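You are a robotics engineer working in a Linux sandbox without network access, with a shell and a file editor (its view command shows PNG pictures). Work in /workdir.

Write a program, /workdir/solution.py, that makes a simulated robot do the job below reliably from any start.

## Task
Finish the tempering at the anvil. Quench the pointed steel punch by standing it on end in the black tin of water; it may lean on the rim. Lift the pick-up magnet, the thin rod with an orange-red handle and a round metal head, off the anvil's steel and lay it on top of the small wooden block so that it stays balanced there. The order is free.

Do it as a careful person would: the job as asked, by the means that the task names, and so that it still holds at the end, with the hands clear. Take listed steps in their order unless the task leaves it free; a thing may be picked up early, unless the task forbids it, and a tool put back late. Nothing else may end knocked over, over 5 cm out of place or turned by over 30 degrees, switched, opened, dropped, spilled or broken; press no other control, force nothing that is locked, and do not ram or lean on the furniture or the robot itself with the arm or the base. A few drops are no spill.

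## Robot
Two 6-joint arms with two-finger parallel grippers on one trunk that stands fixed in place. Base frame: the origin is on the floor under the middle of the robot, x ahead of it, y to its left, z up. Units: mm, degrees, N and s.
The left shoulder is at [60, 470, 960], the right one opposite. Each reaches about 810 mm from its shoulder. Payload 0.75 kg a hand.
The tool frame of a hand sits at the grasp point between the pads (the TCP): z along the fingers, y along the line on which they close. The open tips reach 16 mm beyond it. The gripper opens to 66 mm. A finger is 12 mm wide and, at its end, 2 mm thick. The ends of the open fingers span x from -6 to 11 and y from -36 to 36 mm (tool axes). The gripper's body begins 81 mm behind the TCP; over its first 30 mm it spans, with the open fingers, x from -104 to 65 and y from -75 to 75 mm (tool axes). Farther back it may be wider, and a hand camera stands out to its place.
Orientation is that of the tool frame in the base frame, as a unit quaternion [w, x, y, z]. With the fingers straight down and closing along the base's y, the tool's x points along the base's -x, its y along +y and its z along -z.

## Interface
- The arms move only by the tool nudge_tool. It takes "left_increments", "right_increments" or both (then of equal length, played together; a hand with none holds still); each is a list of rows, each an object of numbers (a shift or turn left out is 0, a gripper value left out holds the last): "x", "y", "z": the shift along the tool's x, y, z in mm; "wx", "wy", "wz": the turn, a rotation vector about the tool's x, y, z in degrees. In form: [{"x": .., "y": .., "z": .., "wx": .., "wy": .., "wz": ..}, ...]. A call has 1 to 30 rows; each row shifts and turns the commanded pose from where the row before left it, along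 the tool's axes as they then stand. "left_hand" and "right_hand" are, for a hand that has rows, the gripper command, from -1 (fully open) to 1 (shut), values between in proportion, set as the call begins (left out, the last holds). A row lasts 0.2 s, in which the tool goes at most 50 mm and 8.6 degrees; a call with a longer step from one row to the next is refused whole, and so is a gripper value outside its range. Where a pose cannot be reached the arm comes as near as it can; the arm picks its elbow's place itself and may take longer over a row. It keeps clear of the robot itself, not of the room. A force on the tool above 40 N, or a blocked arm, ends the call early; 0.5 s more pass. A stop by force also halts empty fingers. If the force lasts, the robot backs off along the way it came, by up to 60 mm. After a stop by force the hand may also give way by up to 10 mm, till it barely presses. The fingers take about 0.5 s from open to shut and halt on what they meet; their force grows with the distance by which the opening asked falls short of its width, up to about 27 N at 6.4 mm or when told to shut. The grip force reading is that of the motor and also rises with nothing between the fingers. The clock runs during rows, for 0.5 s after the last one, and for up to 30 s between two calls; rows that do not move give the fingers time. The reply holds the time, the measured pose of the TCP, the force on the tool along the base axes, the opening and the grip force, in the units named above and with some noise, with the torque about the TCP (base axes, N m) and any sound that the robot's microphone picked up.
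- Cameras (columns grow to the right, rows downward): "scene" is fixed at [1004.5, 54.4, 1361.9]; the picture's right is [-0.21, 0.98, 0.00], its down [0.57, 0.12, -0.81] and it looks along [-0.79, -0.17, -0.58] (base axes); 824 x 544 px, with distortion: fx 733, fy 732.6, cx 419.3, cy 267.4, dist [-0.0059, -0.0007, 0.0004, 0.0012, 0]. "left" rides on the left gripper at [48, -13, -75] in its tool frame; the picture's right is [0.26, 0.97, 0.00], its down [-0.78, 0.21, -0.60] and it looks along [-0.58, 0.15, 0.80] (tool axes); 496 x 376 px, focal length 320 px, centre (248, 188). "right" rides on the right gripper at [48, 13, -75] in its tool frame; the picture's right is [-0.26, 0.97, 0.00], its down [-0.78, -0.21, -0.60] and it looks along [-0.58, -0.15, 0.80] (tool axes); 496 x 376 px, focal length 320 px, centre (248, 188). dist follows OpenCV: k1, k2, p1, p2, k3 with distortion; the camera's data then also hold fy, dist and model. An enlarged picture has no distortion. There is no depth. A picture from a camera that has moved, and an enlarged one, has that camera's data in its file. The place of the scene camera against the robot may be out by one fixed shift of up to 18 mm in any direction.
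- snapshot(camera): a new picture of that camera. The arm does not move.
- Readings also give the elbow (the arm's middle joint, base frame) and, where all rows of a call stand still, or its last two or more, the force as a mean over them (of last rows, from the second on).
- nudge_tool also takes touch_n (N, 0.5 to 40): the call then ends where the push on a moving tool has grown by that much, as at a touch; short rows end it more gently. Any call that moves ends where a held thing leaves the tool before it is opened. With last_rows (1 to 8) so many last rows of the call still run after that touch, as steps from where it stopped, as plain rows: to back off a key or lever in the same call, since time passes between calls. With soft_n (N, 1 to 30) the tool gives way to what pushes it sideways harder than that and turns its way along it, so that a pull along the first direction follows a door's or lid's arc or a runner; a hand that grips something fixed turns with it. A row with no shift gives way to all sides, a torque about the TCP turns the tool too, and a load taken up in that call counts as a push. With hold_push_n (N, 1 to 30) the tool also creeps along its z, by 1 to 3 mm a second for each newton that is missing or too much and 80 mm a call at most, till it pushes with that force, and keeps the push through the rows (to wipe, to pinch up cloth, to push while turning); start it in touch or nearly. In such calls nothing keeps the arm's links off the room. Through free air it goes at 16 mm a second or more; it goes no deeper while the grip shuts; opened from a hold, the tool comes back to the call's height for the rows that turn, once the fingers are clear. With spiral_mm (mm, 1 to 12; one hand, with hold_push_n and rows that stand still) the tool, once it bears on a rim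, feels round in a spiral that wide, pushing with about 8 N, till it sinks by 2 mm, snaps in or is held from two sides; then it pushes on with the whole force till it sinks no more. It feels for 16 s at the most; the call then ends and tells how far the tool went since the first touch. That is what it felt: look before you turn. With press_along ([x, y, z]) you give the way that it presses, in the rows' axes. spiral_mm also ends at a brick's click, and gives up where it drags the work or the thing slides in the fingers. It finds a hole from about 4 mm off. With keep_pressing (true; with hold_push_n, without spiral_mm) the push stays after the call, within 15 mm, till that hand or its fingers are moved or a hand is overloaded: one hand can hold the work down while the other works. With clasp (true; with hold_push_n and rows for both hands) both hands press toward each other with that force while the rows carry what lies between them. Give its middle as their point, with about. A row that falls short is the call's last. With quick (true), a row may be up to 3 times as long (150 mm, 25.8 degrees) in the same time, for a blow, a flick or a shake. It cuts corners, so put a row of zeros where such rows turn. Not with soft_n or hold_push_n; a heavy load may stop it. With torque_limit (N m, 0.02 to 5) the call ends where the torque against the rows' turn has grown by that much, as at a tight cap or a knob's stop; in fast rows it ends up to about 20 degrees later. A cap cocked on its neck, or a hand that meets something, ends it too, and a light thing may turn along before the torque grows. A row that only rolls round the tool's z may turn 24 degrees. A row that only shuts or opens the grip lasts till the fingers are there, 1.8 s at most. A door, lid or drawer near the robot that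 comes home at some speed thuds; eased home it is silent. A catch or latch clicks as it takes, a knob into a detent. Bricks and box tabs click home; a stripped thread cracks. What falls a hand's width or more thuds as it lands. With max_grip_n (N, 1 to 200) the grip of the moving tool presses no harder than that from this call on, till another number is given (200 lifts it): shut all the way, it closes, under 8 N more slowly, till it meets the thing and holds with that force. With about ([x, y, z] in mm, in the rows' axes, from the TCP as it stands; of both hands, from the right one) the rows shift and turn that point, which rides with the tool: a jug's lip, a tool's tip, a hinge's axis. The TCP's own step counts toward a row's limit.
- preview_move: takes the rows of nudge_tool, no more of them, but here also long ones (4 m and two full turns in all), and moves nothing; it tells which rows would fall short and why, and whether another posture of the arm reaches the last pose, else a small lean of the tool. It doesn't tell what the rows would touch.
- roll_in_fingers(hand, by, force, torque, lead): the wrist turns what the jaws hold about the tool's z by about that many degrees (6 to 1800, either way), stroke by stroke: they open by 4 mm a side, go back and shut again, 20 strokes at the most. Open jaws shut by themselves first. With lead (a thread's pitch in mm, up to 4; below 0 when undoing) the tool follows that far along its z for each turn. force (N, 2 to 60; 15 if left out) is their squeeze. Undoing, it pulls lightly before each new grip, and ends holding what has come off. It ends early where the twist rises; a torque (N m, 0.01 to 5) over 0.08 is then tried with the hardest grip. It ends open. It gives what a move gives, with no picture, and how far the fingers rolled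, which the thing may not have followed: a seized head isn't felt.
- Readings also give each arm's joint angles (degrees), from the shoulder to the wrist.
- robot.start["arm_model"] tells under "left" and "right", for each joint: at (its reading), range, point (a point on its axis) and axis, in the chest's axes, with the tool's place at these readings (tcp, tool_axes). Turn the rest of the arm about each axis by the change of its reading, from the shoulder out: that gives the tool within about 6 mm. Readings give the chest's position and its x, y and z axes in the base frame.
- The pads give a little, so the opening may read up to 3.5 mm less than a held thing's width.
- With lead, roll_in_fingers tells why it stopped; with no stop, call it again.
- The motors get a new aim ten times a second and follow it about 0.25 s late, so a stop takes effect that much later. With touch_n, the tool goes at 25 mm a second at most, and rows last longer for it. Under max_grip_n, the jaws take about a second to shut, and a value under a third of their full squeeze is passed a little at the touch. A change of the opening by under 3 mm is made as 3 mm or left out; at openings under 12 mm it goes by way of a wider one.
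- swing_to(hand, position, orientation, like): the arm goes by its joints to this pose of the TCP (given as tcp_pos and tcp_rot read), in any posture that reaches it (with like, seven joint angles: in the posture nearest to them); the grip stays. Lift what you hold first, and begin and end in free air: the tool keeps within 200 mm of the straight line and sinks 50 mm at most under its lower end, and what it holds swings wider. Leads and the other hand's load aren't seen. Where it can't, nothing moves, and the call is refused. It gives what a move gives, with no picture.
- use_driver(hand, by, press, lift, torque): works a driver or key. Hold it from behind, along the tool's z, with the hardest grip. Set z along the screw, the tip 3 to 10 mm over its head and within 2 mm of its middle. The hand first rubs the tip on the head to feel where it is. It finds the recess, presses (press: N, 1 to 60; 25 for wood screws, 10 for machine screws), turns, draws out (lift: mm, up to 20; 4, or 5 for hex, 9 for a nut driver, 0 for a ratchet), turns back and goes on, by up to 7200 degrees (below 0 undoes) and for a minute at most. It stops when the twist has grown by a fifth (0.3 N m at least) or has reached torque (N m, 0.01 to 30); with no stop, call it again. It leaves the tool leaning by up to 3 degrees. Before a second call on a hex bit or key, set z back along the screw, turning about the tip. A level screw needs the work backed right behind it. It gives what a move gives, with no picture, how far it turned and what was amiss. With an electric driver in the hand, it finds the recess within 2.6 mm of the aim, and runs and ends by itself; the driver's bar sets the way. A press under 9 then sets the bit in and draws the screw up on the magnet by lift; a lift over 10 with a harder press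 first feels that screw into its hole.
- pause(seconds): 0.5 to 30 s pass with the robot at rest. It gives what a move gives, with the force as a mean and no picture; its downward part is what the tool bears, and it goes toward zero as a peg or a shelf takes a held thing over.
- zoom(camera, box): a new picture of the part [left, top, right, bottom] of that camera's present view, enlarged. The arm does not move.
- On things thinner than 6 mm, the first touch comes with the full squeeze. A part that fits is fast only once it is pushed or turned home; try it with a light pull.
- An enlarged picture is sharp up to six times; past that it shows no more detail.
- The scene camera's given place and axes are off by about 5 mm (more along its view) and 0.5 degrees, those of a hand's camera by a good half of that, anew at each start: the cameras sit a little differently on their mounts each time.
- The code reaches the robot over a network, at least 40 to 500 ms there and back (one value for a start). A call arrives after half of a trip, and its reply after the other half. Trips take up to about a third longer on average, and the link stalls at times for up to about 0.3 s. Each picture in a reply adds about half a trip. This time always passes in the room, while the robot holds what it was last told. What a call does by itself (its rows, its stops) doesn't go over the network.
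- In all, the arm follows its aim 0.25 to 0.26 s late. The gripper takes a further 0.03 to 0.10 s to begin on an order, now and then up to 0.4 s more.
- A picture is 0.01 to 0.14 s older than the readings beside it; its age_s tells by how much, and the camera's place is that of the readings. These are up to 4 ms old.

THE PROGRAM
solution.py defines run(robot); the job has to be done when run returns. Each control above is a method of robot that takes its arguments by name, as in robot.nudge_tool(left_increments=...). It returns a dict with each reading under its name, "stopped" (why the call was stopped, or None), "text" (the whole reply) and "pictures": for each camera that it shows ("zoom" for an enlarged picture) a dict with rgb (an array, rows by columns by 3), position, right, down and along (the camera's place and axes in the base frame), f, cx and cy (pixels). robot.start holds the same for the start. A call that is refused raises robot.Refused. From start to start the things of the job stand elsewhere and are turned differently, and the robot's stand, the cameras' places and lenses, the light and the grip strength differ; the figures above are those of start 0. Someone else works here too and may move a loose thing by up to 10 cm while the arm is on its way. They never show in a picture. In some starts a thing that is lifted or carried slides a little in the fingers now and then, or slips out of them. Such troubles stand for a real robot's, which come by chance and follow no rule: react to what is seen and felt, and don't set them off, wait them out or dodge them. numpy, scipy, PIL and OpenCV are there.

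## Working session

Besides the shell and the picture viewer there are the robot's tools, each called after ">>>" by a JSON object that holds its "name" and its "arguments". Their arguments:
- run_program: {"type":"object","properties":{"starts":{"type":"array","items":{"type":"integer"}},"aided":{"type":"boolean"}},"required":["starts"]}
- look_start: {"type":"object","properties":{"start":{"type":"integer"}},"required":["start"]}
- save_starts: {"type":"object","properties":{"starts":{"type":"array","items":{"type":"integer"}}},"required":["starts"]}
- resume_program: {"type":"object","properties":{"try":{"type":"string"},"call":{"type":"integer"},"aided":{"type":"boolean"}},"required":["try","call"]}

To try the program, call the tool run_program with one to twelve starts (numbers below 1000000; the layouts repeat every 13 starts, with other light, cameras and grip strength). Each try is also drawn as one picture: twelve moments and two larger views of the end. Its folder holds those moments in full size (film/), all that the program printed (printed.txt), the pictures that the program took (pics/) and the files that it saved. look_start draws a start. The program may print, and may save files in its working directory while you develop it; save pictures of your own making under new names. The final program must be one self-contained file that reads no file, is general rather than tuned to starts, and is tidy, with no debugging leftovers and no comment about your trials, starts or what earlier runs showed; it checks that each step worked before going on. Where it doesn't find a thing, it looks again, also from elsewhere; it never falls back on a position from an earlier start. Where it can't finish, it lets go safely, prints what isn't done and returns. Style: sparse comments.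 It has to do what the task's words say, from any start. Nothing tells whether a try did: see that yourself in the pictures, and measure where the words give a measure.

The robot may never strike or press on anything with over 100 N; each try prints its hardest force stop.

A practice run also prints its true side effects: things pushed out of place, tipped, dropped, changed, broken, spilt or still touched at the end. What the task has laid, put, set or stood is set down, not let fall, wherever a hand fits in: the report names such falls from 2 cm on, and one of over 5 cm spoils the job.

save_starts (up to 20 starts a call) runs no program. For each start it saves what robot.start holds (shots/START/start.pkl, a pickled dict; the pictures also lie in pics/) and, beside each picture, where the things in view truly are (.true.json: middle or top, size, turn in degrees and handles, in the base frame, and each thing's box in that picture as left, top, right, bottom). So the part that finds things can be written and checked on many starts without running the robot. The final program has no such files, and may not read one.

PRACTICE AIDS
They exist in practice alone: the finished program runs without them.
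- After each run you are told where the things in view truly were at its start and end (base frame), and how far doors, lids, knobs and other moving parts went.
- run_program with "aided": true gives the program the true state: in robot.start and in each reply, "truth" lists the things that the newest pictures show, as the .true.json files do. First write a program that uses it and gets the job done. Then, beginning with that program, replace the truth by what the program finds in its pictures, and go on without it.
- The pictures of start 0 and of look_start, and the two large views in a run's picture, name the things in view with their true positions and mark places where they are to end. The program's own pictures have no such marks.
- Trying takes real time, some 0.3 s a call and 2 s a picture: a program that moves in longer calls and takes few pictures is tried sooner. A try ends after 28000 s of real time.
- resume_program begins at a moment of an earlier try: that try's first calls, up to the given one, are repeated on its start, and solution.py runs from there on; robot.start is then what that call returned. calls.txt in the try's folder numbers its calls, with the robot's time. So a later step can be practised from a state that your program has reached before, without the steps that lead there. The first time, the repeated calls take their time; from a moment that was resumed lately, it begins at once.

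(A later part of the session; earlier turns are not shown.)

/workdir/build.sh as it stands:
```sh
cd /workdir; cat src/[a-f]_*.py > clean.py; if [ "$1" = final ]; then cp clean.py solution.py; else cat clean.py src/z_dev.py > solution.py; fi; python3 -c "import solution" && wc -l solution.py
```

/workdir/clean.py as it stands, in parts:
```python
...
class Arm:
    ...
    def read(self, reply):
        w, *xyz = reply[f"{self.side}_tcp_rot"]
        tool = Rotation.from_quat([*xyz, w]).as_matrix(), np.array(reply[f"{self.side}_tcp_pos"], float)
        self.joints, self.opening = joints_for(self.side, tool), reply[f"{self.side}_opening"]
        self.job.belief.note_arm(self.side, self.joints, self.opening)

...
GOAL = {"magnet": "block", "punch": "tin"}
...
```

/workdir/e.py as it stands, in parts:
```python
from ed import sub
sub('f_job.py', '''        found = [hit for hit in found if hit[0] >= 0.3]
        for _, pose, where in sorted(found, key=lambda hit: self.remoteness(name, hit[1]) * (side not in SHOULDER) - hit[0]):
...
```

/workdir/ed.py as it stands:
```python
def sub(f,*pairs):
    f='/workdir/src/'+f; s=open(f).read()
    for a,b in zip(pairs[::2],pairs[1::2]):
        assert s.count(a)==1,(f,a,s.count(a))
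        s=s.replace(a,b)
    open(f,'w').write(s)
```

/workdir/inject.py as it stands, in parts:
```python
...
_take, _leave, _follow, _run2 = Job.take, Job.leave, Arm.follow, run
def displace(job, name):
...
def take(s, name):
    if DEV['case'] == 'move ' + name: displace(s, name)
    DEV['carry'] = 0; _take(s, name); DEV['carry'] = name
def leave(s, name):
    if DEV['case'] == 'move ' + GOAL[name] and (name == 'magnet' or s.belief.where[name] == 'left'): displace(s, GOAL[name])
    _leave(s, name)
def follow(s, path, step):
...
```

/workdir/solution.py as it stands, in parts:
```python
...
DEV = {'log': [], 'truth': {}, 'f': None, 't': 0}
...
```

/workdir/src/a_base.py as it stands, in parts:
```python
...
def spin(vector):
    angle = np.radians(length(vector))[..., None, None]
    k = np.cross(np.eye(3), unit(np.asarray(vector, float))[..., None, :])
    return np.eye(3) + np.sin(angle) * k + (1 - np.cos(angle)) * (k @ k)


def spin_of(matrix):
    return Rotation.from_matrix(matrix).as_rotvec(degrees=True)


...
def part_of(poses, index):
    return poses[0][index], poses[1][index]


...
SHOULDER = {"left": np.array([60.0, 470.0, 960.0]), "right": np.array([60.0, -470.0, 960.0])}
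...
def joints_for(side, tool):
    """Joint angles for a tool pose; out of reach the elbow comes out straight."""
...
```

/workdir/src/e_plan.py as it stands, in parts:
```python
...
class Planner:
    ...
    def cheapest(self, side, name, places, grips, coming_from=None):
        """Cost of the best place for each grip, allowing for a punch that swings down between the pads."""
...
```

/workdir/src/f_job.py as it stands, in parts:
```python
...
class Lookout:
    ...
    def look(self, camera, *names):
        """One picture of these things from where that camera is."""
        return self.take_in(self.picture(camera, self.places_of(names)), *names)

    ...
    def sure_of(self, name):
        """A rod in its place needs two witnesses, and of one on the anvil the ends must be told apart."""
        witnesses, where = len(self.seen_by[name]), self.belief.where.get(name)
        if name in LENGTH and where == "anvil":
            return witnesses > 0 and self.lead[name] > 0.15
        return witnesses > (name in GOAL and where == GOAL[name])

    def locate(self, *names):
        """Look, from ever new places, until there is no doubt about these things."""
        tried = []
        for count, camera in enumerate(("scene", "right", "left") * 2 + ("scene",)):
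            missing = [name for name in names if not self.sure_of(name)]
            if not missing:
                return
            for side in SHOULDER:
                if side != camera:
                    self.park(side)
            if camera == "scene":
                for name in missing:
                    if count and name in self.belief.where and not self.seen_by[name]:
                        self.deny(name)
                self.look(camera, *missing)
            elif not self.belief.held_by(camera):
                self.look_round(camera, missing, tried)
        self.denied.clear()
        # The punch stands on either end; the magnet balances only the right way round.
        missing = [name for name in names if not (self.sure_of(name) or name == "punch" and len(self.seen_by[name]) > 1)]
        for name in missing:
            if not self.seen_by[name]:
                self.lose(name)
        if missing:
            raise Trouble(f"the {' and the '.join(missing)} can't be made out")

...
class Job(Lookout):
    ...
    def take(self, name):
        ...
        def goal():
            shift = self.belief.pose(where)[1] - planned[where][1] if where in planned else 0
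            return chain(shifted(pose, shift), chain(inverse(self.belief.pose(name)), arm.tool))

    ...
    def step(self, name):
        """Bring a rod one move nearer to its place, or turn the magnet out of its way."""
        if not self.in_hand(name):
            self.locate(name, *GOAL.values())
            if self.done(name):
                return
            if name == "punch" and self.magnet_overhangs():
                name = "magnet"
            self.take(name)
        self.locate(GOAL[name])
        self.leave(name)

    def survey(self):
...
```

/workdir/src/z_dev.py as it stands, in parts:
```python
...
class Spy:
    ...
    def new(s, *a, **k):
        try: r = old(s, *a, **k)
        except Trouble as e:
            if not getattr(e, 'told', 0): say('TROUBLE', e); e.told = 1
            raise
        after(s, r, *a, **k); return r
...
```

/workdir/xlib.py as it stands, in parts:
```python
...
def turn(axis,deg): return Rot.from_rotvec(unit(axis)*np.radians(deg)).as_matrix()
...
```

View /workdir/runs/026_start201/film.png

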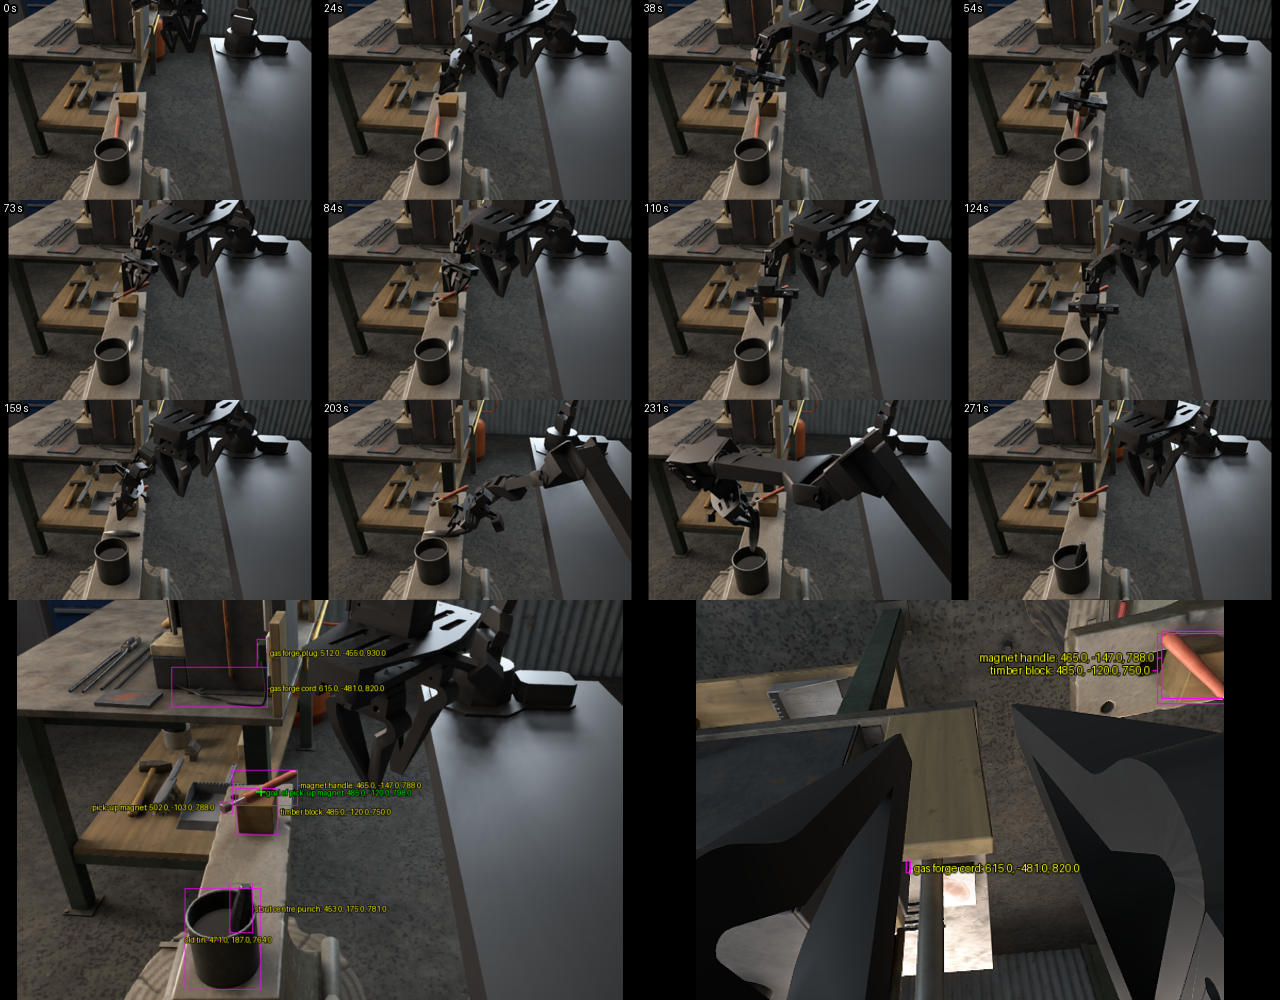

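```bash
cd /workdir; python3 - <<'E'
from ed import sub
sub('f_job.py', """            self.take(name)
        self.locate(GOAL[name])
""", """            self.take(name)
            self.look("scene", GOAL[name])
        self.locate(GOAL[name])
""")
E
sh build.sh; awk 'length>120{print FILENAME": "FNR": "$0}' src/[a-f]_*.py; python3 -m pyflakes clean.py 2>&1 | head; python3 - <<'E'
import ast,re,collections
src=open('/workdir/clean.py').read(); t=ast.parse(src)
names=set()
for n in ast.walk(t):
    if isinstance(n,(ast.FunctionDef,ast.ClassDef)): names.add(n.name)
    if isinstance(n,ast.Name) and isinstance(n.ctx,ast.Store): names.add(n.id)
    if isinstance(n,ast.Attribute) and isinstance(n.ctx,ast.Store): names.add(n.attr)
    if isinstance(n,ast.arg): names.add(n.arg)
for n in sorted(names):
    if len(re.findall(r'\b'+n+r'\b',src))<2: print('once',n)
for f in ast.walk(t):
    if isinstance(f,ast.FunctionDef):
        st={n.id for n in ast.walk(f) if isinstance(n,ast.Name) and isinstance(n.ctx,ast.Store)}|{a.arg for a in f.args.args}
        ld={n.id for n in ast.walk(f) if isinstance(n,ast.Name) and isinstance(n.ctx,ast.Load)}
        if st-ld-{'_','self'}: print(f.name, st-ld)
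E
grep -n "#" clean.py; sed -n '/def outline/,/def merit/p' src/b_view.py
```

```text
1568 solution.py
src/a_base.py: 201:     beams = [(np.linspace(a, b, 6)[:, None] + cube).reshape(-1, 3) for a, b in ((SHOULDER[side], elbow), (elbow, wrist))]
src/d_arm.py: 108:         path = joints_for(self.side, (spin(share * spin_of(goal[0] @ turn.T)) @ turn, place + share * (goal[1] - place)))
src/e_plan.py: 146:                 cost = cost.min(0)[good] + self.cheapest(side, name, places, part_of(grips, good), joints_for(side, tools))
src/f_job.py: 269:         missing = [name for name in names if not (self.sure_of(name) or name == "punch" and len(self.seen_by[name]) > 1)]
python3.13: No module named pyflakes
once run
84:# The things, as convex parts. A rod lies along its x, from its blunt end; tin and block stand on z = 0.
87:MIRROR = {"magnet": 60.5, "punch": 58.0}  # Turned about this point, a rod looks much the same.
141:# The arms: base, shoulder, elbow and three joints of the wrist.
792:                # Nothing may pass under the magnet's overhanging ends.
812:            # With one fingertip higher than the other, the grip is too shallow to bear the punch by its end.
863:            # Steeper, it tends to roll round the rim; flatter, its point tends to skid.
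1069:            # A hand's own camera looks along the rod, and can hardly tell how far it has slid.
1249:        # The punch stands on either end; the magnet balances only the right way round.
1314:            # A fingertip may be caught on an edge of what bears the rod.
    def outline(self, name, pose):
        """Points of a thing's edges in its own frame, their outward normals, and which bound its main colour."""
        pieces = [self.contour(part, pose) for part in SHAPES[name]]
        if name == "tin":
            wall = pieces[0][0][:, 2] < TIN_HEIGHT - 6
            rim, normal = self.contour(lathe([(TIN_HEIGHT, RIM_RADIUS)], 36, 2), pose)
            out = BEAD * normal @ self.pose[0][:, :2].T @ pose[0]
            pieces = [part_of(pieces[0], wall), (rim + out, normal), (rim - out, -normal)]
        points, normals = (np.vstack(column) for column in zip(*pieces))
        return points, normals, np.arange(len(points)) < len(pieces[0][0])

    def learn_colours(self, poses, level):
        """Map how well each pixel suits each thing, and the anvil's face as it looks round the things on it."""
        light, a, b = np.moveaxis(self.lab, -1, 0)
        chroma, hue = np.hypot(a, b) / (light + 16), np.degrees(np.arctan2(b, a))
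        grey = np.clip((0.32 - chroma) / 0.1, 0, 1)
        self.face = None
        rings = [carry(p, lathe([(0, 22 if n in LENGTH else 48)], 24, 2) + MIDDLE[n])
                 for n, p in poses.items() if abs(p[1][2] - level - RISE[n]) < 6]
        if rings:
            pixels = self.project(np.vstack(rings) * [1, 1, 0] + UP * level)
            colours = self.lab[self.index(pixels[self.shows(pixels, self.masked_by(poses))])]
            if len(colours) >= 6:
                colour = np.median(colours[colours[:, 0] >= np.percentile(colours[:, 0], 35)], axis=0)
                tint = length(self.lab[..., 1:] / (self.lab[..., :1] + 16) - colour[1:] / (colour[0] + 16))
                shade = np.log((light + 16) / (colour[0] + 16))
                self.face = np.exp(-0.5 * ((tint / 0.075) ** 2 + (shade / 0.25) ** 2))
                grey = grey * (1 - self.face)
        self.suits = {"magnet": np.clip((chroma - 0.2) / 0.25, 0, 1) * np.clip((24 - np.abs(hue - 40)) / 8, 0, 1),
                      "block": np.clip((chroma - 0.22) / 0.15, 0, 1) * np.clip((24 - np.abs(hue - 77)) / 8, 0, 1),
                      "tin": grey, "punch": grey}

    def merit(self, name, pixels, normal, main, scale, edges, on_anvil=True):
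```

```bash
cd /workdir; python3 - <<'E'
from ed import sub
sub('a_base.py', """    beams = [(np.linspace(a, b, 6)[:, None] + cube).reshape(-1, 3) for a, b in ((SHOULDER[side], elbow), (elbow, wrist))]
""", """    bones = (SHOULDER[side], elbow), (elbow, wrist)
    beams = [(np.linspace(*ends, 6)[:, None] + cube).reshape(-1, 3) for ends in bones]
""")
sub('d_arm.py', """        path = joints_for(self.side, (spin(share * spin_of(goal[0] @ turn.T)) @ turn, place + share * (goal[1] - place)))
""", """        turns = spin(share * spin_of(goal[0] @ turn.T)) @ turn
        path = joints_for(self.side, (turns, place + share * (goal[1] - place)))
""")
sub('e_plan.py', """                cost = cost.min(0)[good] + self.cheapest(side, name, places, part_of(grips, good), joints_for(side, tools))
""", """                onward = self.cheapest(side, name, places, part_of(grips, good), joints_for(side, tools))
                cost = cost.min(0)[good] + onward
""")
sub('f_job.py', """        missing = [name for name in names if not (self.sure_of(name) or name == "punch" and len(self.seen_by[name]) > 1)]
""", """        missing = [name for name in names if not self.sure_of(name)]
        if "punch" in missing and len(self.seen_by["punch"]) > 1:
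            missing.remove("punch")
""")
s=open('inject.py').read()
s=s.replace("""    DEV['carry'] = 0; _take(s, name); DEV['carry'] = name
def leave(s, name):
    if DEV['case'] == 'move ' + GOAL[name] and (name == 'magnet' or s.belief.where[name] == 'left'): displace(s, GOAL[name])
""","""    DEV['carry'] = 0; _take(s, name); DEV['carry'] = name
    if DEV['case'] == 'move ' + GOAL[name] and (name == 'magnet' or s.belief.where[name] == 'left'): displace(s, GOAL[name])
def leave(s, name):
""")
open('inject.py','w').write(s)
E
grep -n -B6 -A10 "stands on either end" src/f_job.py; sh build.sh && cat inject.py >> solution.py
```

```text
262-                    if count and name in self.belief.where and not self.seen_by[name]:
263-                        self.deny(name)
264-                self.look(camera, *missing)
265-            elif not self.belief.held_by(camera):
266-                self.look_round(camera, missing, tried)
267-        self.denied.clear()
268:        # The punch stands on either end; the magnet balances only the right way round.
269-        missing = [name for name in names if not self.sure_of(name)]
270-        if "punch" in missing and len(self.seen_by["punch"]) > 1:
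271-            missing.remove("punch")
272-        for name in missing:
273-            if not self.seen_by[name]:
274-                self.lose(name)
275-        if missing:
276-            raise Trouble(f"the {' and the '.join(missing)} can't be made out")
277-
278-    def check(self, side, name, planned):
1573 solution.py
```

>>> {"name": "run_program", "arguments": {"starts": [201,189,205,207,211,213], "aided": true}}

```text
start 201: the program ran to its end; ended at 270 s after 126 calls; force stops 0; side effects: none; picture: runs/027_start201/film.png
truly, at the start (base frame, mm): stout centre punch middle [445.0, 30.0, 731.0], turned 90.0 degrees; old tin middle [475.0, 160.0, 764.0], turned -69.0 degrees; pick-up magnet middle [498.0, 39.0, 728.0], turned 6.0 degrees; timber block middle [485.0, -120.0, 750.0], turned 90.0 degrees; magnet handle middle [505.0, -17.0, 728.0], slid to 85.0 (shut 0.0, open 85.0); gas forge plug middle [512.0, -455.0, 930.0], turned 90.0 degrees
truly, at the end (base frame, mm): stout centre punch middle [461.0, 137.0, 781.0], turned 37.0 degrees; old tin middle [474.0, 154.0, 764.0], turned -69.0 degrees; pick-up magnet middle [504.0, -104.0, 788.0], turned -40.0 degrees; timber block middle [485.0, -120.0, 750.0], turned 90.0 degrees; gas forge plug middle [512.0, -455.0, 930.0], turned 90.0 degrees; gas forge cord middle [615.0, -481.0, 820.0]; magnet handle middle [467.0, -148.0, 788.0], slid to 85.0 (shut 0.0, open 85.0)
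truly, parts that move: magnet handle slides from 0 (shut) to 85 (open) mm: 85 at the start, 85 to 85 on the way, 85 at the end; magnet inner tube slides from 0 (shut) to 74 (open) mm: 74 at the start, 74 to 74 on the way, 74 at the end
inject: moved tin
The magnet is in its place.
The punch is in its place.

start 189: the program ran to its end; ended at 338 s after 161 calls; force stops 0; side effects: none; picture: runs/027_start189/film.png
truly, at the start (base frame, mm): stout centre punch middle [495.0, 69.0, 731.0], turned 101.0 degrees; old tin middle [500.0, 205.0, 764.0], turned 169.0 degrees; pick-up magnet middle [548.0, 39.0, 728.0], turned 6.0 degrees; timber block middle [513.0, -110.0, 750.0], turned 146.0 degrees; magnet handle middle [555.0, -17.0, 728.0], slid to 85.0 (shut 0.0, open 85.0); magnet inner tube middle [552.0, 11.0, 728.0], slid to 74.0 (shut 0.0, open 74.0)
truly, at the end (base frame, mm): stout centre punch middle [506.0, 198.0, 769.0], turned 25.0 degrees; old tin middle [502.0, 202.0, 764.0], turned 171.0 degrees; pick-up magnet middle [494.0, -105.0, 788.0], turned 81.0 degrees; timber block middle [513.0, -110.0, 750.0], turned 146.0 degrees
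truly, parts that move: magnet handle slides from 0 (shut) to 85 (open) mm: 85 at the start, 85 to 85 on the way, 85 at the end; magnet inner tube slides from 0 (shut) to 74 (open) mm: 74 at the start, 74 to 74 on the way, 74 at the end
inject: moved tin
The magnet is in its place.
The punch is in its place.

start 205: the program ran to its end; ended at 245 s after 116 calls; force stops 0; side effects: none; picture: runs/027_start205/film.png
truly, at the start (base frame, mm): stout centre punch middle [445.0, 30.0, 731.0], turned 90.0 degrees; old tin middle [482.0, 184.0, 764.0], turned 134.0 degrees; pick-up magnet middle [498.0, 39.0, 728.0], turned 6.0 degrees; timber block middle [534.0, -172.0, 750.0], turned -13.0 degrees; magnet handle middle [505.0, -17.0, 728.0], slid to 85.0 (shut 0.0, open 85.0)
truly, at the end (base frame, mm): stout centre punch middle [468.0, 163.0, 781.0], turned 31.0 degrees; old tin middle [482.0, 181.0, 764.0], turned 133.0 degrees; pick-up magnet middle [539.0, -148.0, 788.0], turned -10.0 degrees; timber block middle [534.0, -172.0, 750.0], turned -13.0 degrees; gas forge cord middle [615.0, -481.0, 820.0]; magnet handle middle [529.0, -205.0, 788.0], slid to 85.0 (shut 0.0, open 85.0); magnet inner tube middle [534.0, -177.0, 788.0], slid to 74.0 (shut 0.0, open 74.0)
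truly, parts that move: magnet handle slides from 0 (shut) to 85 (open) mm: 85 at the start, 85 to 85 on the way, 85 at the end; magnet inner tube slides from 0 (shut) to 74 (open) mm: 74 at the start, 74 to 74 on the way, 74 at the end
inject: moved block
The magnet is in its place.
The punch is in its place.

start 207: the program ran to its end; ended at 235 s after 121 calls; force stops 0; side effects: none; picture: runs/027_start207/film.png
truly, at the start (base frame, mm): stout centre punch middle [445.0, 30.0, 731.0], turned 90.0 degrees; old tin middle [450.0, 176.0, 764.0], turned 35.0 degrees; pick-up magnet middle [498.0, 39.0, 728.0], turned 6.0 degrees; timber block middle [533.0, -125.0, 750.0], turned 164.0 degrees; magnet handle middle [505.0, -17.0, 728.0], slid to 85.0 (shut 0.0, open 85.0)
truly, at the end (base frame, mm): stout centre punch middle [424.0, 173.0, 781.0], turned 23.0 degrees; old tin middle [446.0, 176.0, 764.0], turned 33.0 degrees; pick-up magnet middle [547.0, -104.0, 788.0], turned -30.0 degrees; timber block middle [533.0, -125.0, 750.0], turned 164.0 degrees; gas forge cord middle [615.0, -481.0, 820.0]; magnet handle middle [518.0, -153.0, 788.0], slid to 85.0 (shut 0.0, open 85.0)
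truly, parts that move: magnet handle slides from 0 (shut) to 85 (open) mm: 85 at the start, 85 to 85 on the way, 85 at the end; magnet inner tube slides from 0 (shut) to 74 (open) mm: 74 at the start, 74 to 74 on the way, 74 at the end
inject: moved tin
The magnet is in its place.
The punch is in its place.

start 211: the program ran to its end; ended at 277 s after 133 calls; force stops 0; side effects: none; picture: runs/027_start211/film.png
truly, at the start (base frame, mm): stout centre punch middle [495.0, -70.0, 731.0], turned 90.0 degrees; old tin middle [539.0, 94.0, 764.0], turned -160.0 degrees; pick-up magnet middle [548.0, -61.0, 728.0], turned 6.0 degrees; timber block middle [506.0, -184.0, 750.0], turned 63.0 degrees; magnet inner tube middle [552.0, -89.0, 728.0], slid to 74.0 (shut 0.0, open 74.0); magnet handle middle [555.0, -117.0, 728.0], slid to 85.0 (shut 0.0, open 85.0)
truly, at the end (base frame, mm): stout centre punch middle [549.0, 75.0, 780.0], turned 106.0 degrees; old tin middle [540.0, 93.0, 764.0], turned -160.0 degrees; pick-up magnet middle [486.0, -183.0, 788.0], turned 90.0 degrees; timber block middle [506.0, -184.0, 750.0], turned 63.0 degrees; gas forge plug middle [562.0, -555.0, 930.0], turned 90.0 degrees; magnet inner tube middle [515.0, -183.0, 788.0], slid to 74.0 (shut 0.0, open 74.0); magnet handle middle [544.0, -182.0, 788.0], slid to 85.0 (shut 0.0, open 85.0); gas forge cord middle [665.0, -581.0, 820.0]
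truly, parts that move: magnet inner tube slides from 0 (shut) to 74 (open) mm: 74 at the start, 74 to 74 on the way, 74 at the end; magnet handle slides from 0 (shut) to 85 (open) mm: 85 at the start, 85 to 85 on the way, 85 at the end
inject: moved block
the block has moved
the punch has moved
The magnet is in its place.
The punch is in its place.

start 213: the program ran to its end; ended at 237 s after 117 calls; force stops 0; side effects: none; picture: runs/027_start213/film.png
truly, at the start (base frame, mm): stout centre punch middle [445.0, 30.0, 731.0], turned 90.0 degrees; old tin middle [478.0, 177.0, 764.0], turned -66.0 degrees; pick-up magnet middle [498.0, 40.0, 728.0], turned 6.0 degrees; timber block middle [482.0, -110.0, 750.0], turned -131.0 degrees; magnet handle middle [505.0, -17.0, 728.0], slid to 85.0 (shut 0.0, open 85.0); magnet inner tube middle [502.0, 11.0, 728.0], slid to 74.0 (shut 0.0, open 74.0)
truly, at the end (base frame, mm): stout centre punch middle [458.0, 165.0, 781.0], turned 35.0 degrees; old tin middle [476.0, 177.0, 764.0], turned -67.0 degrees; pick-up magnet middle [499.0, -89.0, 788.0], turned -30.0 degrees; timber block middle [482.0, -110.0, 750.0], turned -131.0 degrees; gas forge cord middle [615.0, -480.0, 820.0]; magnet handle middle [470.0, -139.0, 788.0], slid to 85.0 (shut 0.0, open 85.0)
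truly, parts that move: magnet handle slides from 0 (shut) to 85 (open) mm: 85 at the start, 85 to 85 on the way, 85 at the end; magnet inner tube slides from 0 (shut) to 74 (open) mm: 74 at the start, 74 to 74 on the way, 74 at the end
inject: moved tin
The magnet is in its place.
The punch is in its place.
```

```bash
cd /workdir; python3 - <<'E'
from ed import sub
sub('f_job.py', """        # The punch stands on either end; the magnet balances only the right way round.
        missing = [name for name in names if not self.sure_of(name)]
""", """        missing = [name for name in names if not self.sure_of(name)]
        # The punch stands on either end; the magnet balances only the right way round.
""")
E
sh build.sh final; grep -nE "truth|open\(|pickle|import |print\(" solution.py; md5sum solution.py; cp solution.py final_v1.py; rm -rf src_bak7; cp -r src src_bak7
```

```text
1501 solution.py
6:import collections
7:import copy
8:import itertools
10:import cv2
11:import numpy as np
12:from scipy.spatial.transform import Rotation
1446:            print(trouble)
1497:            print(f"The {name} is {'' if self.done(name) else 'NOT '}in its place.")
736e9d7bdc4e0e8fb4a85b5fef424f86  solution.py
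```

>>> {"name": "run_program", "arguments": {"starts": [1300,1301,1302,1303,1304,1305,1306,1307,1308,1309,1310,1311], "aided": false}}

```text
start 1300: the program ran to its end; ended at 293 s after 134 calls; force stops 0; side effects: none; picture: runs/028_start1300/film.png
truly, at the start (base frame, mm): stout centre punch middle [445.0, -20.0, 731.0], turned 90.0 degrees; old tin middle [478.0, 128.0, 764.0], turned -156.0 degrees; pick-up magnet middle [498.0, -11.0, 728.0], turned 6.0 degrees; timber block middle [514.0, -268.0, 750.0], turned 133.0 degrees; magnet handle middle [505.0, -67.0, 728.0], slid to 85.0 (shut 0.0, open 85.0); gas forge plug middle [512.0, -505.0, 930.0], turned 90.0 degrees
truly, at the end (base frame, mm): stout centre punch middle [464.0, 113.0, 780.0], turned 48.0 degrees; old tin middle [478.0, 128.0, 764.0], turned -156.0 degrees; pick-up magnet middle [512.0, -244.0, 788.0], turned 9.0 degrees; timber block middle [514.0, -268.0, 750.0], turned 133.0 degrees; gas forge plug middle [512.0, -505.0, 930.0], turned 90.0 degrees; magnet handle middle [521.0, -301.0, 788.0], slid to 85.0 (shut 0.0, open 85.0); gas forge cord middle [615.0, -531.0, 820.0]
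truly, parts that move: magnet handle slides from 0 (shut) to 85 (open) mm: 85 at the start, 85 to 85 on the way, 85 at the end; magnet inner tube slides from 0 (shut) to 74 (open) mm: 74 at the start, 74 to 74 on the way, 74 at the end
The magnet is in its place.
The punch is in its place.

start 1301: the program ran to its end; ended at 252 s after 119 calls; force stops 0; side effects: none; picture: runs/028_start1301/film.png
truly, at the start (base frame, mm): stout centre punch middle [445.0, -20.0, 731.0], turned 90.0 degrees; old tin middle [441.0, 118.0, 764.0], turned -84.0 degrees; pick-up magnet middle [498.0, -10.0, 728.0], turned 6.0 degrees; timber block middle [505.0, -264.0, 750.0], turned 171.0 degrees; magnet handle middle [505.0, -67.0, 728.0], slid to 85.0 (shut 0.0, open 85.0); gas forge plug middle [512.0, -505.0, 930.0], turned 90.0 degrees
truly, at the end (base frame, mm): stout centre punch middle [426.0, 104.0, 780.0], turned 42.0 degrees; old tin middle [441.0, 118.0, 764.0], turned -84.0 degrees; pick-up magnet middle [505.0, -240.0, 788.0], turned 9.0 degrees; timber block middle [505.0, -264.0, 750.0], turned 171.0 degrees; gas forge plug middle [512.0, -505.0, 930.0], turned 90.0 degrees; magnet handle middle [514.0, -296.0, 788.0], slid to 85.0 (shut 0.0, open 85.0); gas forge cord middle [615.0, -530.0, 820.0]
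truly, parts that move: magnet handle slides from 0 (shut) to 85 (open) mm: 85 at the start, 85 to 85 on the way, 85 at the end; magnet inner tube slides from 0 (shut) to 74 (open) mm: 74 at the start, 74 to 74 on the way, 74 at the end
The magnet is in its place.
The punch is in its place.

start 1302: the program ran to its end; ended at 259 s after 125 calls; force stops 0; side effects: none; picture: runs/028_start1302/film.png
truly, at the start (base frame, mm): stout centre punch middle [432.0, -26.0, 731.0], turned -81.0 degrees; old tin middle [461.0, 133.0, 764.0], turned -47.0 degrees; pick-up magnet middle [498.0, -11.0, 728.0], turned 6.0 degrees; timber block middle [494.0, -261.0, 750.0], turned -31.0 degrees; magnet handle middle [505.0, -67.0, 728.0], slid to 85.0 (shut 0.0, open 85.0); gas forge plug middle [512.0, -505.0, 930.0], turned 90.0 degrees
truly, at the end (base frame, mm): stout centre punch middle [446.0, 114.0, 781.0], turned 33.0 degrees; old tin middle [461.0, 130.0, 764.0], turned -47.0 degrees; pick-up magnet middle [497.0, -237.0, 788.0], turned -1.0 degrees; timber block middle [494.0, -261.0, 750.0], turned -31.0 degrees; magnet handle middle [496.0, -295.0, 788.0], slid to 85.0 (shut 0.0, open 85.0)
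truly, parts that move: magnet handle slides from 0 (shut) to 85 (open) mm: 85 at the start, 85 to 85 on the way, 85 at the end; magnet inner tube slides from 0 (shut) to 74 (open) mm: 74 at the start, 74 to 74 on the way, 74 at the end
The magnet is in its place.
The punch is in its place.

start 1303: the program ran to its end; ended at 283 s after 127 calls; force stops 0; side effects: none; picture: runs/028_start1303/film.png
truly, at the start (base frame, mm): stout centre punch middle [495.0, -70.0, 731.0], turned 90.0 degrees; old tin middle [539.0, 94.0, 764.0], turned -160.0 degrees; pick-up magnet middle [548.0, -60.0, 728.0], turned 6.0 degrees; timber block middle [506.0, -184.0, 750.0], turned 63.0 degrees; magnet inner tube middle [552.0, -89.0, 728.0], slid to 74.0 (shut 0.0, open 74.0); magnet handle middle [555.0, -117.0, 728.0], slid to 85.0 (shut 0.0, open 85.0)
truly, at the end (base frame, mm): stout centre punch middle [560.0, 75.0, 780.0], turned 109.0 degrees; old tin middle [547.0, 92.0, 764.0], turned -157.0 degrees; pick-up magnet middle [485.0, -182.0, 788.0], turned 90.0 degrees; timber block middle [506.0, -184.0, 750.0], turned 63.0 degrees; magnet inner tube middle [514.0, -182.0, 788.0], slid to 74.0 (shut 0.0, open 74.0); magnet handle middle [542.0, -182.0, 788.0], slid to 85.0 (shut 0.0, open 85.0)
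truly, parts that move: magnet inner tube slides from 0 (shut) to 74 (open) mm: 74 at the start, 74 to 74 on the way, 74 at the end; magnet handle slides from 0 (shut) to 85 (open) mm: 85 at the start, 85 to 85 on the way, 85 at the end
The magnet is in its place.
The punch is in its place.

start 1304: the program ran to its end; ended at 257 s after 121 calls; force stops 0; side effects: none; picture: runs/028_start1304/film.png
truly, at the start (base frame, mm): stout centre punch middle [492.0, -43.0, 731.0], turned 106.0 degrees; old tin middle [507.0, 152.0, 764.0], turned -170.0 degrees; pick-up magnet middle [548.0, -10.0, 728.0], turned 6.0 degrees; timber block middle [532.0, -168.0, 750.0], turned 110.0 degrees; magnet handle middle [555.0, -67.0, 728.0], slid to 85.0 (shut 0.0, open 85.0)
truly, at the end (base frame, mm): stout centre punch middle [497.0, 129.0, 781.0], turned 45.0 degrees; old tin middle [508.0, 149.0, 764.0], turned -170.0 degrees; pick-up magnet middle [549.0, -151.0, 788.0], turned -40.0 degrees; timber block middle [532.0, -168.0, 750.0], turned 110.0 degrees; magnet handle middle [512.0, -194.0, 788.0], slid to 85.0 (shut 0.0, open 85.0); gas forge cord middle [665.0, -530.0, 820.0]
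truly, parts that move: magnet handle slides from 0 (shut) to 85 (open) mm: 85 at the start, 85 to 85 on the way, 85 at the end; magnet inner tube slides from 0 (shut) to 74 (open) mm: 74 at the start, 74 to 74 on the way, 74 at the end
The magnet is in its place.
The punch is in its place.

start 1305: the program ran to its end; ended at 268 s after 122 calls; force stops 0; side effects: none; picture: runs/028_start1305/film.png
truly, at the start (base frame, mm): stout centre punch middle [445.0, 30.0, 731.0], turned 90.0 degrees; old tin middle [478.0, 177.0, 764.0], turned -66.0 degrees; pick-up magnet middle [498.0, 39.0, 728.0], turned 6.0 degrees; timber block middle [482.0, -110.0, 750.0], turned -131.0 degrees; magnet handle middle [505.0, -17.0, 728.0], slid to 85.0 (shut 0.0, open 85.0); gas forge plug middle [512.0, -455.0, 930.0], turned 90.0 degrees
truly, at the end (base frame, mm): stout centre punch middle [459.0, 160.0, 781.0], turned 40.0 degrees; old tin middle [477.0, 174.0, 764.0], turned -66.0 degrees; pick-up magnet middle [497.0, -89.0, 788.0], turned -31.0 degrees; timber block middle [482.0, -110.0, 750.0], turned -131.0 degrees; gas forge plug middle [512.0, -455.0, 930.0], turned 90.0 degrees; gas forge cord middle [615.0, -481.0, 820.0]; magnet handle middle [468.0, -138.0, 788.0], slid to 85.0 (shut 0.0, open 85.0)
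truly, parts that move: magnet handle slides from 0 (shut) to 85 (open) mm: 85 at the start, 85 to 85 on the way, 85 at the end; magnet inner tube slides from 0 (shut) to 74 (open) mm: 74 at the start, 74 to 74 on the way, 74 at the end
The magnet is in its place.
The punch is in its place.

start 1306: the program ran to its end; ended at 282 s after 122 calls; force stops 0; side effects: none; picture: runs/028_start1306/film.png
truly, at the start (base frame, mm): stout centre punch middle [445.0, 30.0, 731.0], turned 90.0 degrees; old tin middle [475.0, 160.0, 764.0], turned -69.0 degrees; pick-up magnet middle [498.0, 40.0, 728.0], turned 6.0 degrees; timber block middle [485.0, -120.0, 750.0], turned 90.0 degrees; magnet handle middle [505.0, -17.0, 728.0], slid to 85.0 (shut 0.0, open 85.0); magnet inner tube middle [502.0, 11.0, 728.0], slid to 74.0 (shut 0.0, open 74.0)
truly, at the end (base frame, mm): stout centre punch middle [465.0, 138.0, 780.0], turned 37.0 degrees; old tin middle [475.0, 156.0, 764.0], turned -67.0 degrees; pick-up magnet middle [499.0, -97.0, 788.0], turned 140.0 degrees; timber block middle [485.0, -120.0, 750.0], turned 90.0 degrees; magnet handle middle [462.0, -141.0, 788.0], slid to 85.0 (shut 0.0, open 85.0)
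truly, parts that move: magnet handle slides from 0 (shut) to 85 (open) mm: 85 at the start, 85 to 85 on the way, 85 at the end; magnet inner tube slides from 0 (shut) to 74 (open) mm: 74 at the start, 74 to 74 on the way, 74 at the end
The magnet is in its place.
The punch is in its place.

start 1307: the program ran to its end; ended at 256 s after 121 calls; force stops 0; side effects: none; picture: runs/028_start1307/film.png
truly, at the start (base frame, mm): stout centre punch middle [495.0, 69.0, 731.0], turned 101.0 degrees; old tin middle [500.0, 205.0, 764.0], turned 169.0 degrees; pick-up magnet middle [548.0, 39.0, 728.0], turned 6.0 degrees; timber block middle [513.0, -110.0, 750.0], turned 146.0 degrees; magnet handle middle [555.0, -17.0, 728.0], slid to 85.0 (shut 0.0, open 85.0); magnet inner tube middle [552.0, 11.0, 728.0], slid to 74.0 (shut 0.0, open 74.0)
truly, at the end (base frame, mm): stout centre punch middle [518.0, 191.0, 779.0], turned 144.0 degrees; old tin middle [503.0, 203.0, 764.0], turned 169.0 degrees; pick-up magnet middle [499.0, -98.0, 788.0], turned 51.0 degrees; timber block middle [513.0, -110.0, 750.0], turned 146.0 degrees
truly, parts that move: magnet handle slides from 0 (shut) to 85 (open) mm: 85 at the start, 85 to 85 on the way, 85 at the end; magnet inner tube slides from 0 (shut) to 74 (open) mm: 74 at the start, 74 to 74 on the way, 74 at the end
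The magnet is in its place.
The punch is in its place.

start 1308: the program ran to its end; ended at 296 s after 125 calls; force stops 0; side effects: none; picture: runs/028_start1308/film.png
truly, at the start (base frame, mm): stout centre punch middle [445.0, 30.0, 731.0], turned 90.0 degrees; old tin middle [452.0, 165.0, 764.0], turned 67.0 degrees; pick-up magnet middle [498.0, 39.0, 728.0], turned 6.0 degrees; timber block middle [462.0, -82.0, 750.0], turned -73.0 degrees; magnet handle middle [505.0, -17.0, 728.0], slid to 85.0 (shut 0.0, open 85.0)
truly, at the end (base frame, mm): stout centre punch middle [454.0, 154.0, 770.0], turned 13.0 degrees; old tin middle [451.0, 160.0, 764.0], turned 68.0 degrees; pick-up magnet middle [441.0, -82.0, 788.0], turned 91.0 degrees; timber block middle [462.0, -82.0, 750.0], turned -73.0 degrees; gas forge cord middle [615.0, -481.0, 820.0]
truly, parts that move: magnet handle slides from 0 (shut) to 85 (open) mm: 85 at the start, 85 to 85 on the way, 85 at the end; magnet inner tube slides from 0 (shut) to 74 (open) mm: 74 at the start, 74 to 74 on the way, 74 at the end
The magnet is in its place.
The punch is in its place.

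start 1309: the program ran to its end; ended at 312 s after 150 calls; force stops 0; side effects: none; picture: runs/028_start1309/film.png
truly, at the start (base frame, mm): stout centre punch middle [499.0, -49.0, 731.0], turned -94.0 degrees; old tin middle [534.0, 133.0, 764.0], turned -129.0 degrees; pick-up magnet middle [548.0, -10.0, 728.0], turned 6.0 degrees; timber block middle [528.0, -245.0, 750.0], turned 173.0 degrees; magnet handle middle [555.0, -67.0, 728.0], slid to 85.0 (shut 0.0, open 85.0); gas forge plug middle [562.0, -505.0, 930.0], turned 90.0 degrees
truly, at the end (base frame, mm): stout centre punch middle [541.0, 108.0, 781.0], turned 93.0 degrees; old tin middle [536.0, 129.0, 764.0], turned -130.0 degrees; pick-up magnet middle [545.0, -226.0, 788.0], turned -39.0 degrees; timber block middle [528.0, -245.0, 750.0], turned 173.0 degrees; gas forge plug middle [562.0, -505.0, 930.0], turned 90.0 degrees; magnet handle middle [509.0, -270.0, 788.0], slid to 85.0 (shut 0.0, open 85.0); magnet inner tube middle [527.0, -248.0, 788.0], slid to 74.0 (shut 0.0, open 74.0)
truly, parts that move: magnet handle slides from 0 (shut) to 85 (open) mm: 85 at the start, 85 to 85 on the way, 85 at the end; magnet inner tube slides from 0 (shut) to 74 (open) mm: 74 at the start, 74 to 74 on the way, 74 at the end
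the punch didn't come to rest on the tin
The magnet is in its place.
The punch is in its place.

start 1310: the program ran to its end; ended at 267 s after 121 calls; force stops 0; side effects: none; picture: runs/028_start1310/film.png
truly, at the start (base frame, mm): stout centre punch middle [445.0, 30.0, 731.0], turned 90.0 degrees; old tin middle [482.0, 184.0, 764.0], turned 134.0 degrees; pick-up magnet middle [498.0, 39.0, 728.0], turned 6.0 degrees; timber block middle [534.0, -172.0, 750.0], turned -13.0 degrees; magnet handle middle [505.0, -17.0, 728.0], slid to 85.0 (shut 0.0, open 85.0); gas forge plug middle [512.0, -455.0, 930.0], turned 90.0 degrees
truly, at the end (base frame, mm): stout centre punch middle [464.0, 163.0, 782.0], turned 27.0 degrees; old tin middle [481.0, 180.0, 764.0], turned 137.0 degrees; pick-up magnet middle [540.0, -147.0, 788.0], turned -10.0 degrees; timber block middle [534.0, -172.0, 750.0], turned -13.0 degrees; gas forge plug middle [512.0, -455.0, 930.0], turned 90.0 degrees; gas forge cord middle [615.0, -481.0, 820.0]; magnet handle middle [531.0, -204.0, 788.0], slid to 85.0 (shut 0.0, open 85.0)
truly, parts that move: magnet handle slides from 0 (shut) to 85 (open) mm: 85 at the start, 85 to 85 on the way, 85 at the end; magnet inner tube slides from 0 (shut) to 74 (open) mm: 74 at the start, 74 to 74 on the way, 74 at the end
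The magnet is in its place.
The punch is in its place.

start 1311: the program ran to its end; ended at 292 s after 122 calls; force stops 0; side effects: none; picture: runs/028_start1311/film.png
truly, at the start (base frame, mm): stout centre punch middle [445.0, -70.0, 731.0], turned 90.0 degrees; old tin middle [495.0, 59.0, 764.0], turned -98.0 degrees; pick-up magnet middle [498.0, -61.0, 728.0], turned 6.0 degrees; timber block middle [492.0, -300.0, 750.0], turned 50.0 degrees; magnet handle middle [505.0, -117.0, 728.0], slid to 85.0 (shut 0.0, open 85.0); gas forge plug middle [512.0, -555.0, 930.0], turned 90.0 degrees
truly, at the end (base frame, mm): stout centre punch middle [509.0, 42.0, 779.0], turned 121.0 degrees; old tin middle [498.0, 58.0, 764.0], turned -100.0 degrees; pick-up magnet middle [503.0, -277.0, 788.0], turned -21.0 degrees; timber block middle [493.0, -300.0, 750.0], turned 50.0 degrees; magnet handle middle [483.0, -331.0, 788.0], slid to 85.0 (shut 0.0, open 85.0)
truly, parts that move: magnet handle slides from 0 (shut) to 85 (open) mm: 85 at the start, 85 to 85 on the way, 85 at the end; magnet inner tube slides from 0 (shut) to 74 (open) mm: 74 at the start, 74 to 74 on the way, 74 at the end
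The magnet is in its place.
The punch is in its place.
```

```bash
cd /workdir; ls runs/028_start1308 runs/028_start1308/film; ls runs/028_start1308/pics | tail -8; python3 - <<'E'
import glob
from PIL import Image, ImageDraw
ims=[]
for d in sorted(glob.glob('runs/028_start*')):
    zs=sorted(glob.glob(d+'/pics/*zoom*.png'))
    im=Image.open(zs[-3]).convert('RGB').resize((495,326)); ImageDraw.Draw(im).text((4,4),d[-4:],fill='yellow'); ims.append(im)
S=Image.new('RGB',(495*3,326*4))
for i,im in enumerate(ims): S.paste(im,(495*(i%3),326*(i//3)))
S.save('v/ends.png')
E
```

```text
runs/028_start1308:
calls.txt
film
film.png
pics
printed.txt
solution.py

runs/028_start1308/film:
00_0s.png
01_25s.png
02_40s.png
03_57s.png
04_82s.png
05_110s.png
06_124s.png
07_153s.png
08_191s.png
09_230s.png
10_256s.png
11_296s.png
147_zoom.json
147_zoom.png
148_zoom.json
148_zoom.png
149_zoom.json
149_zoom.png
153_right.json
153_right.png
```

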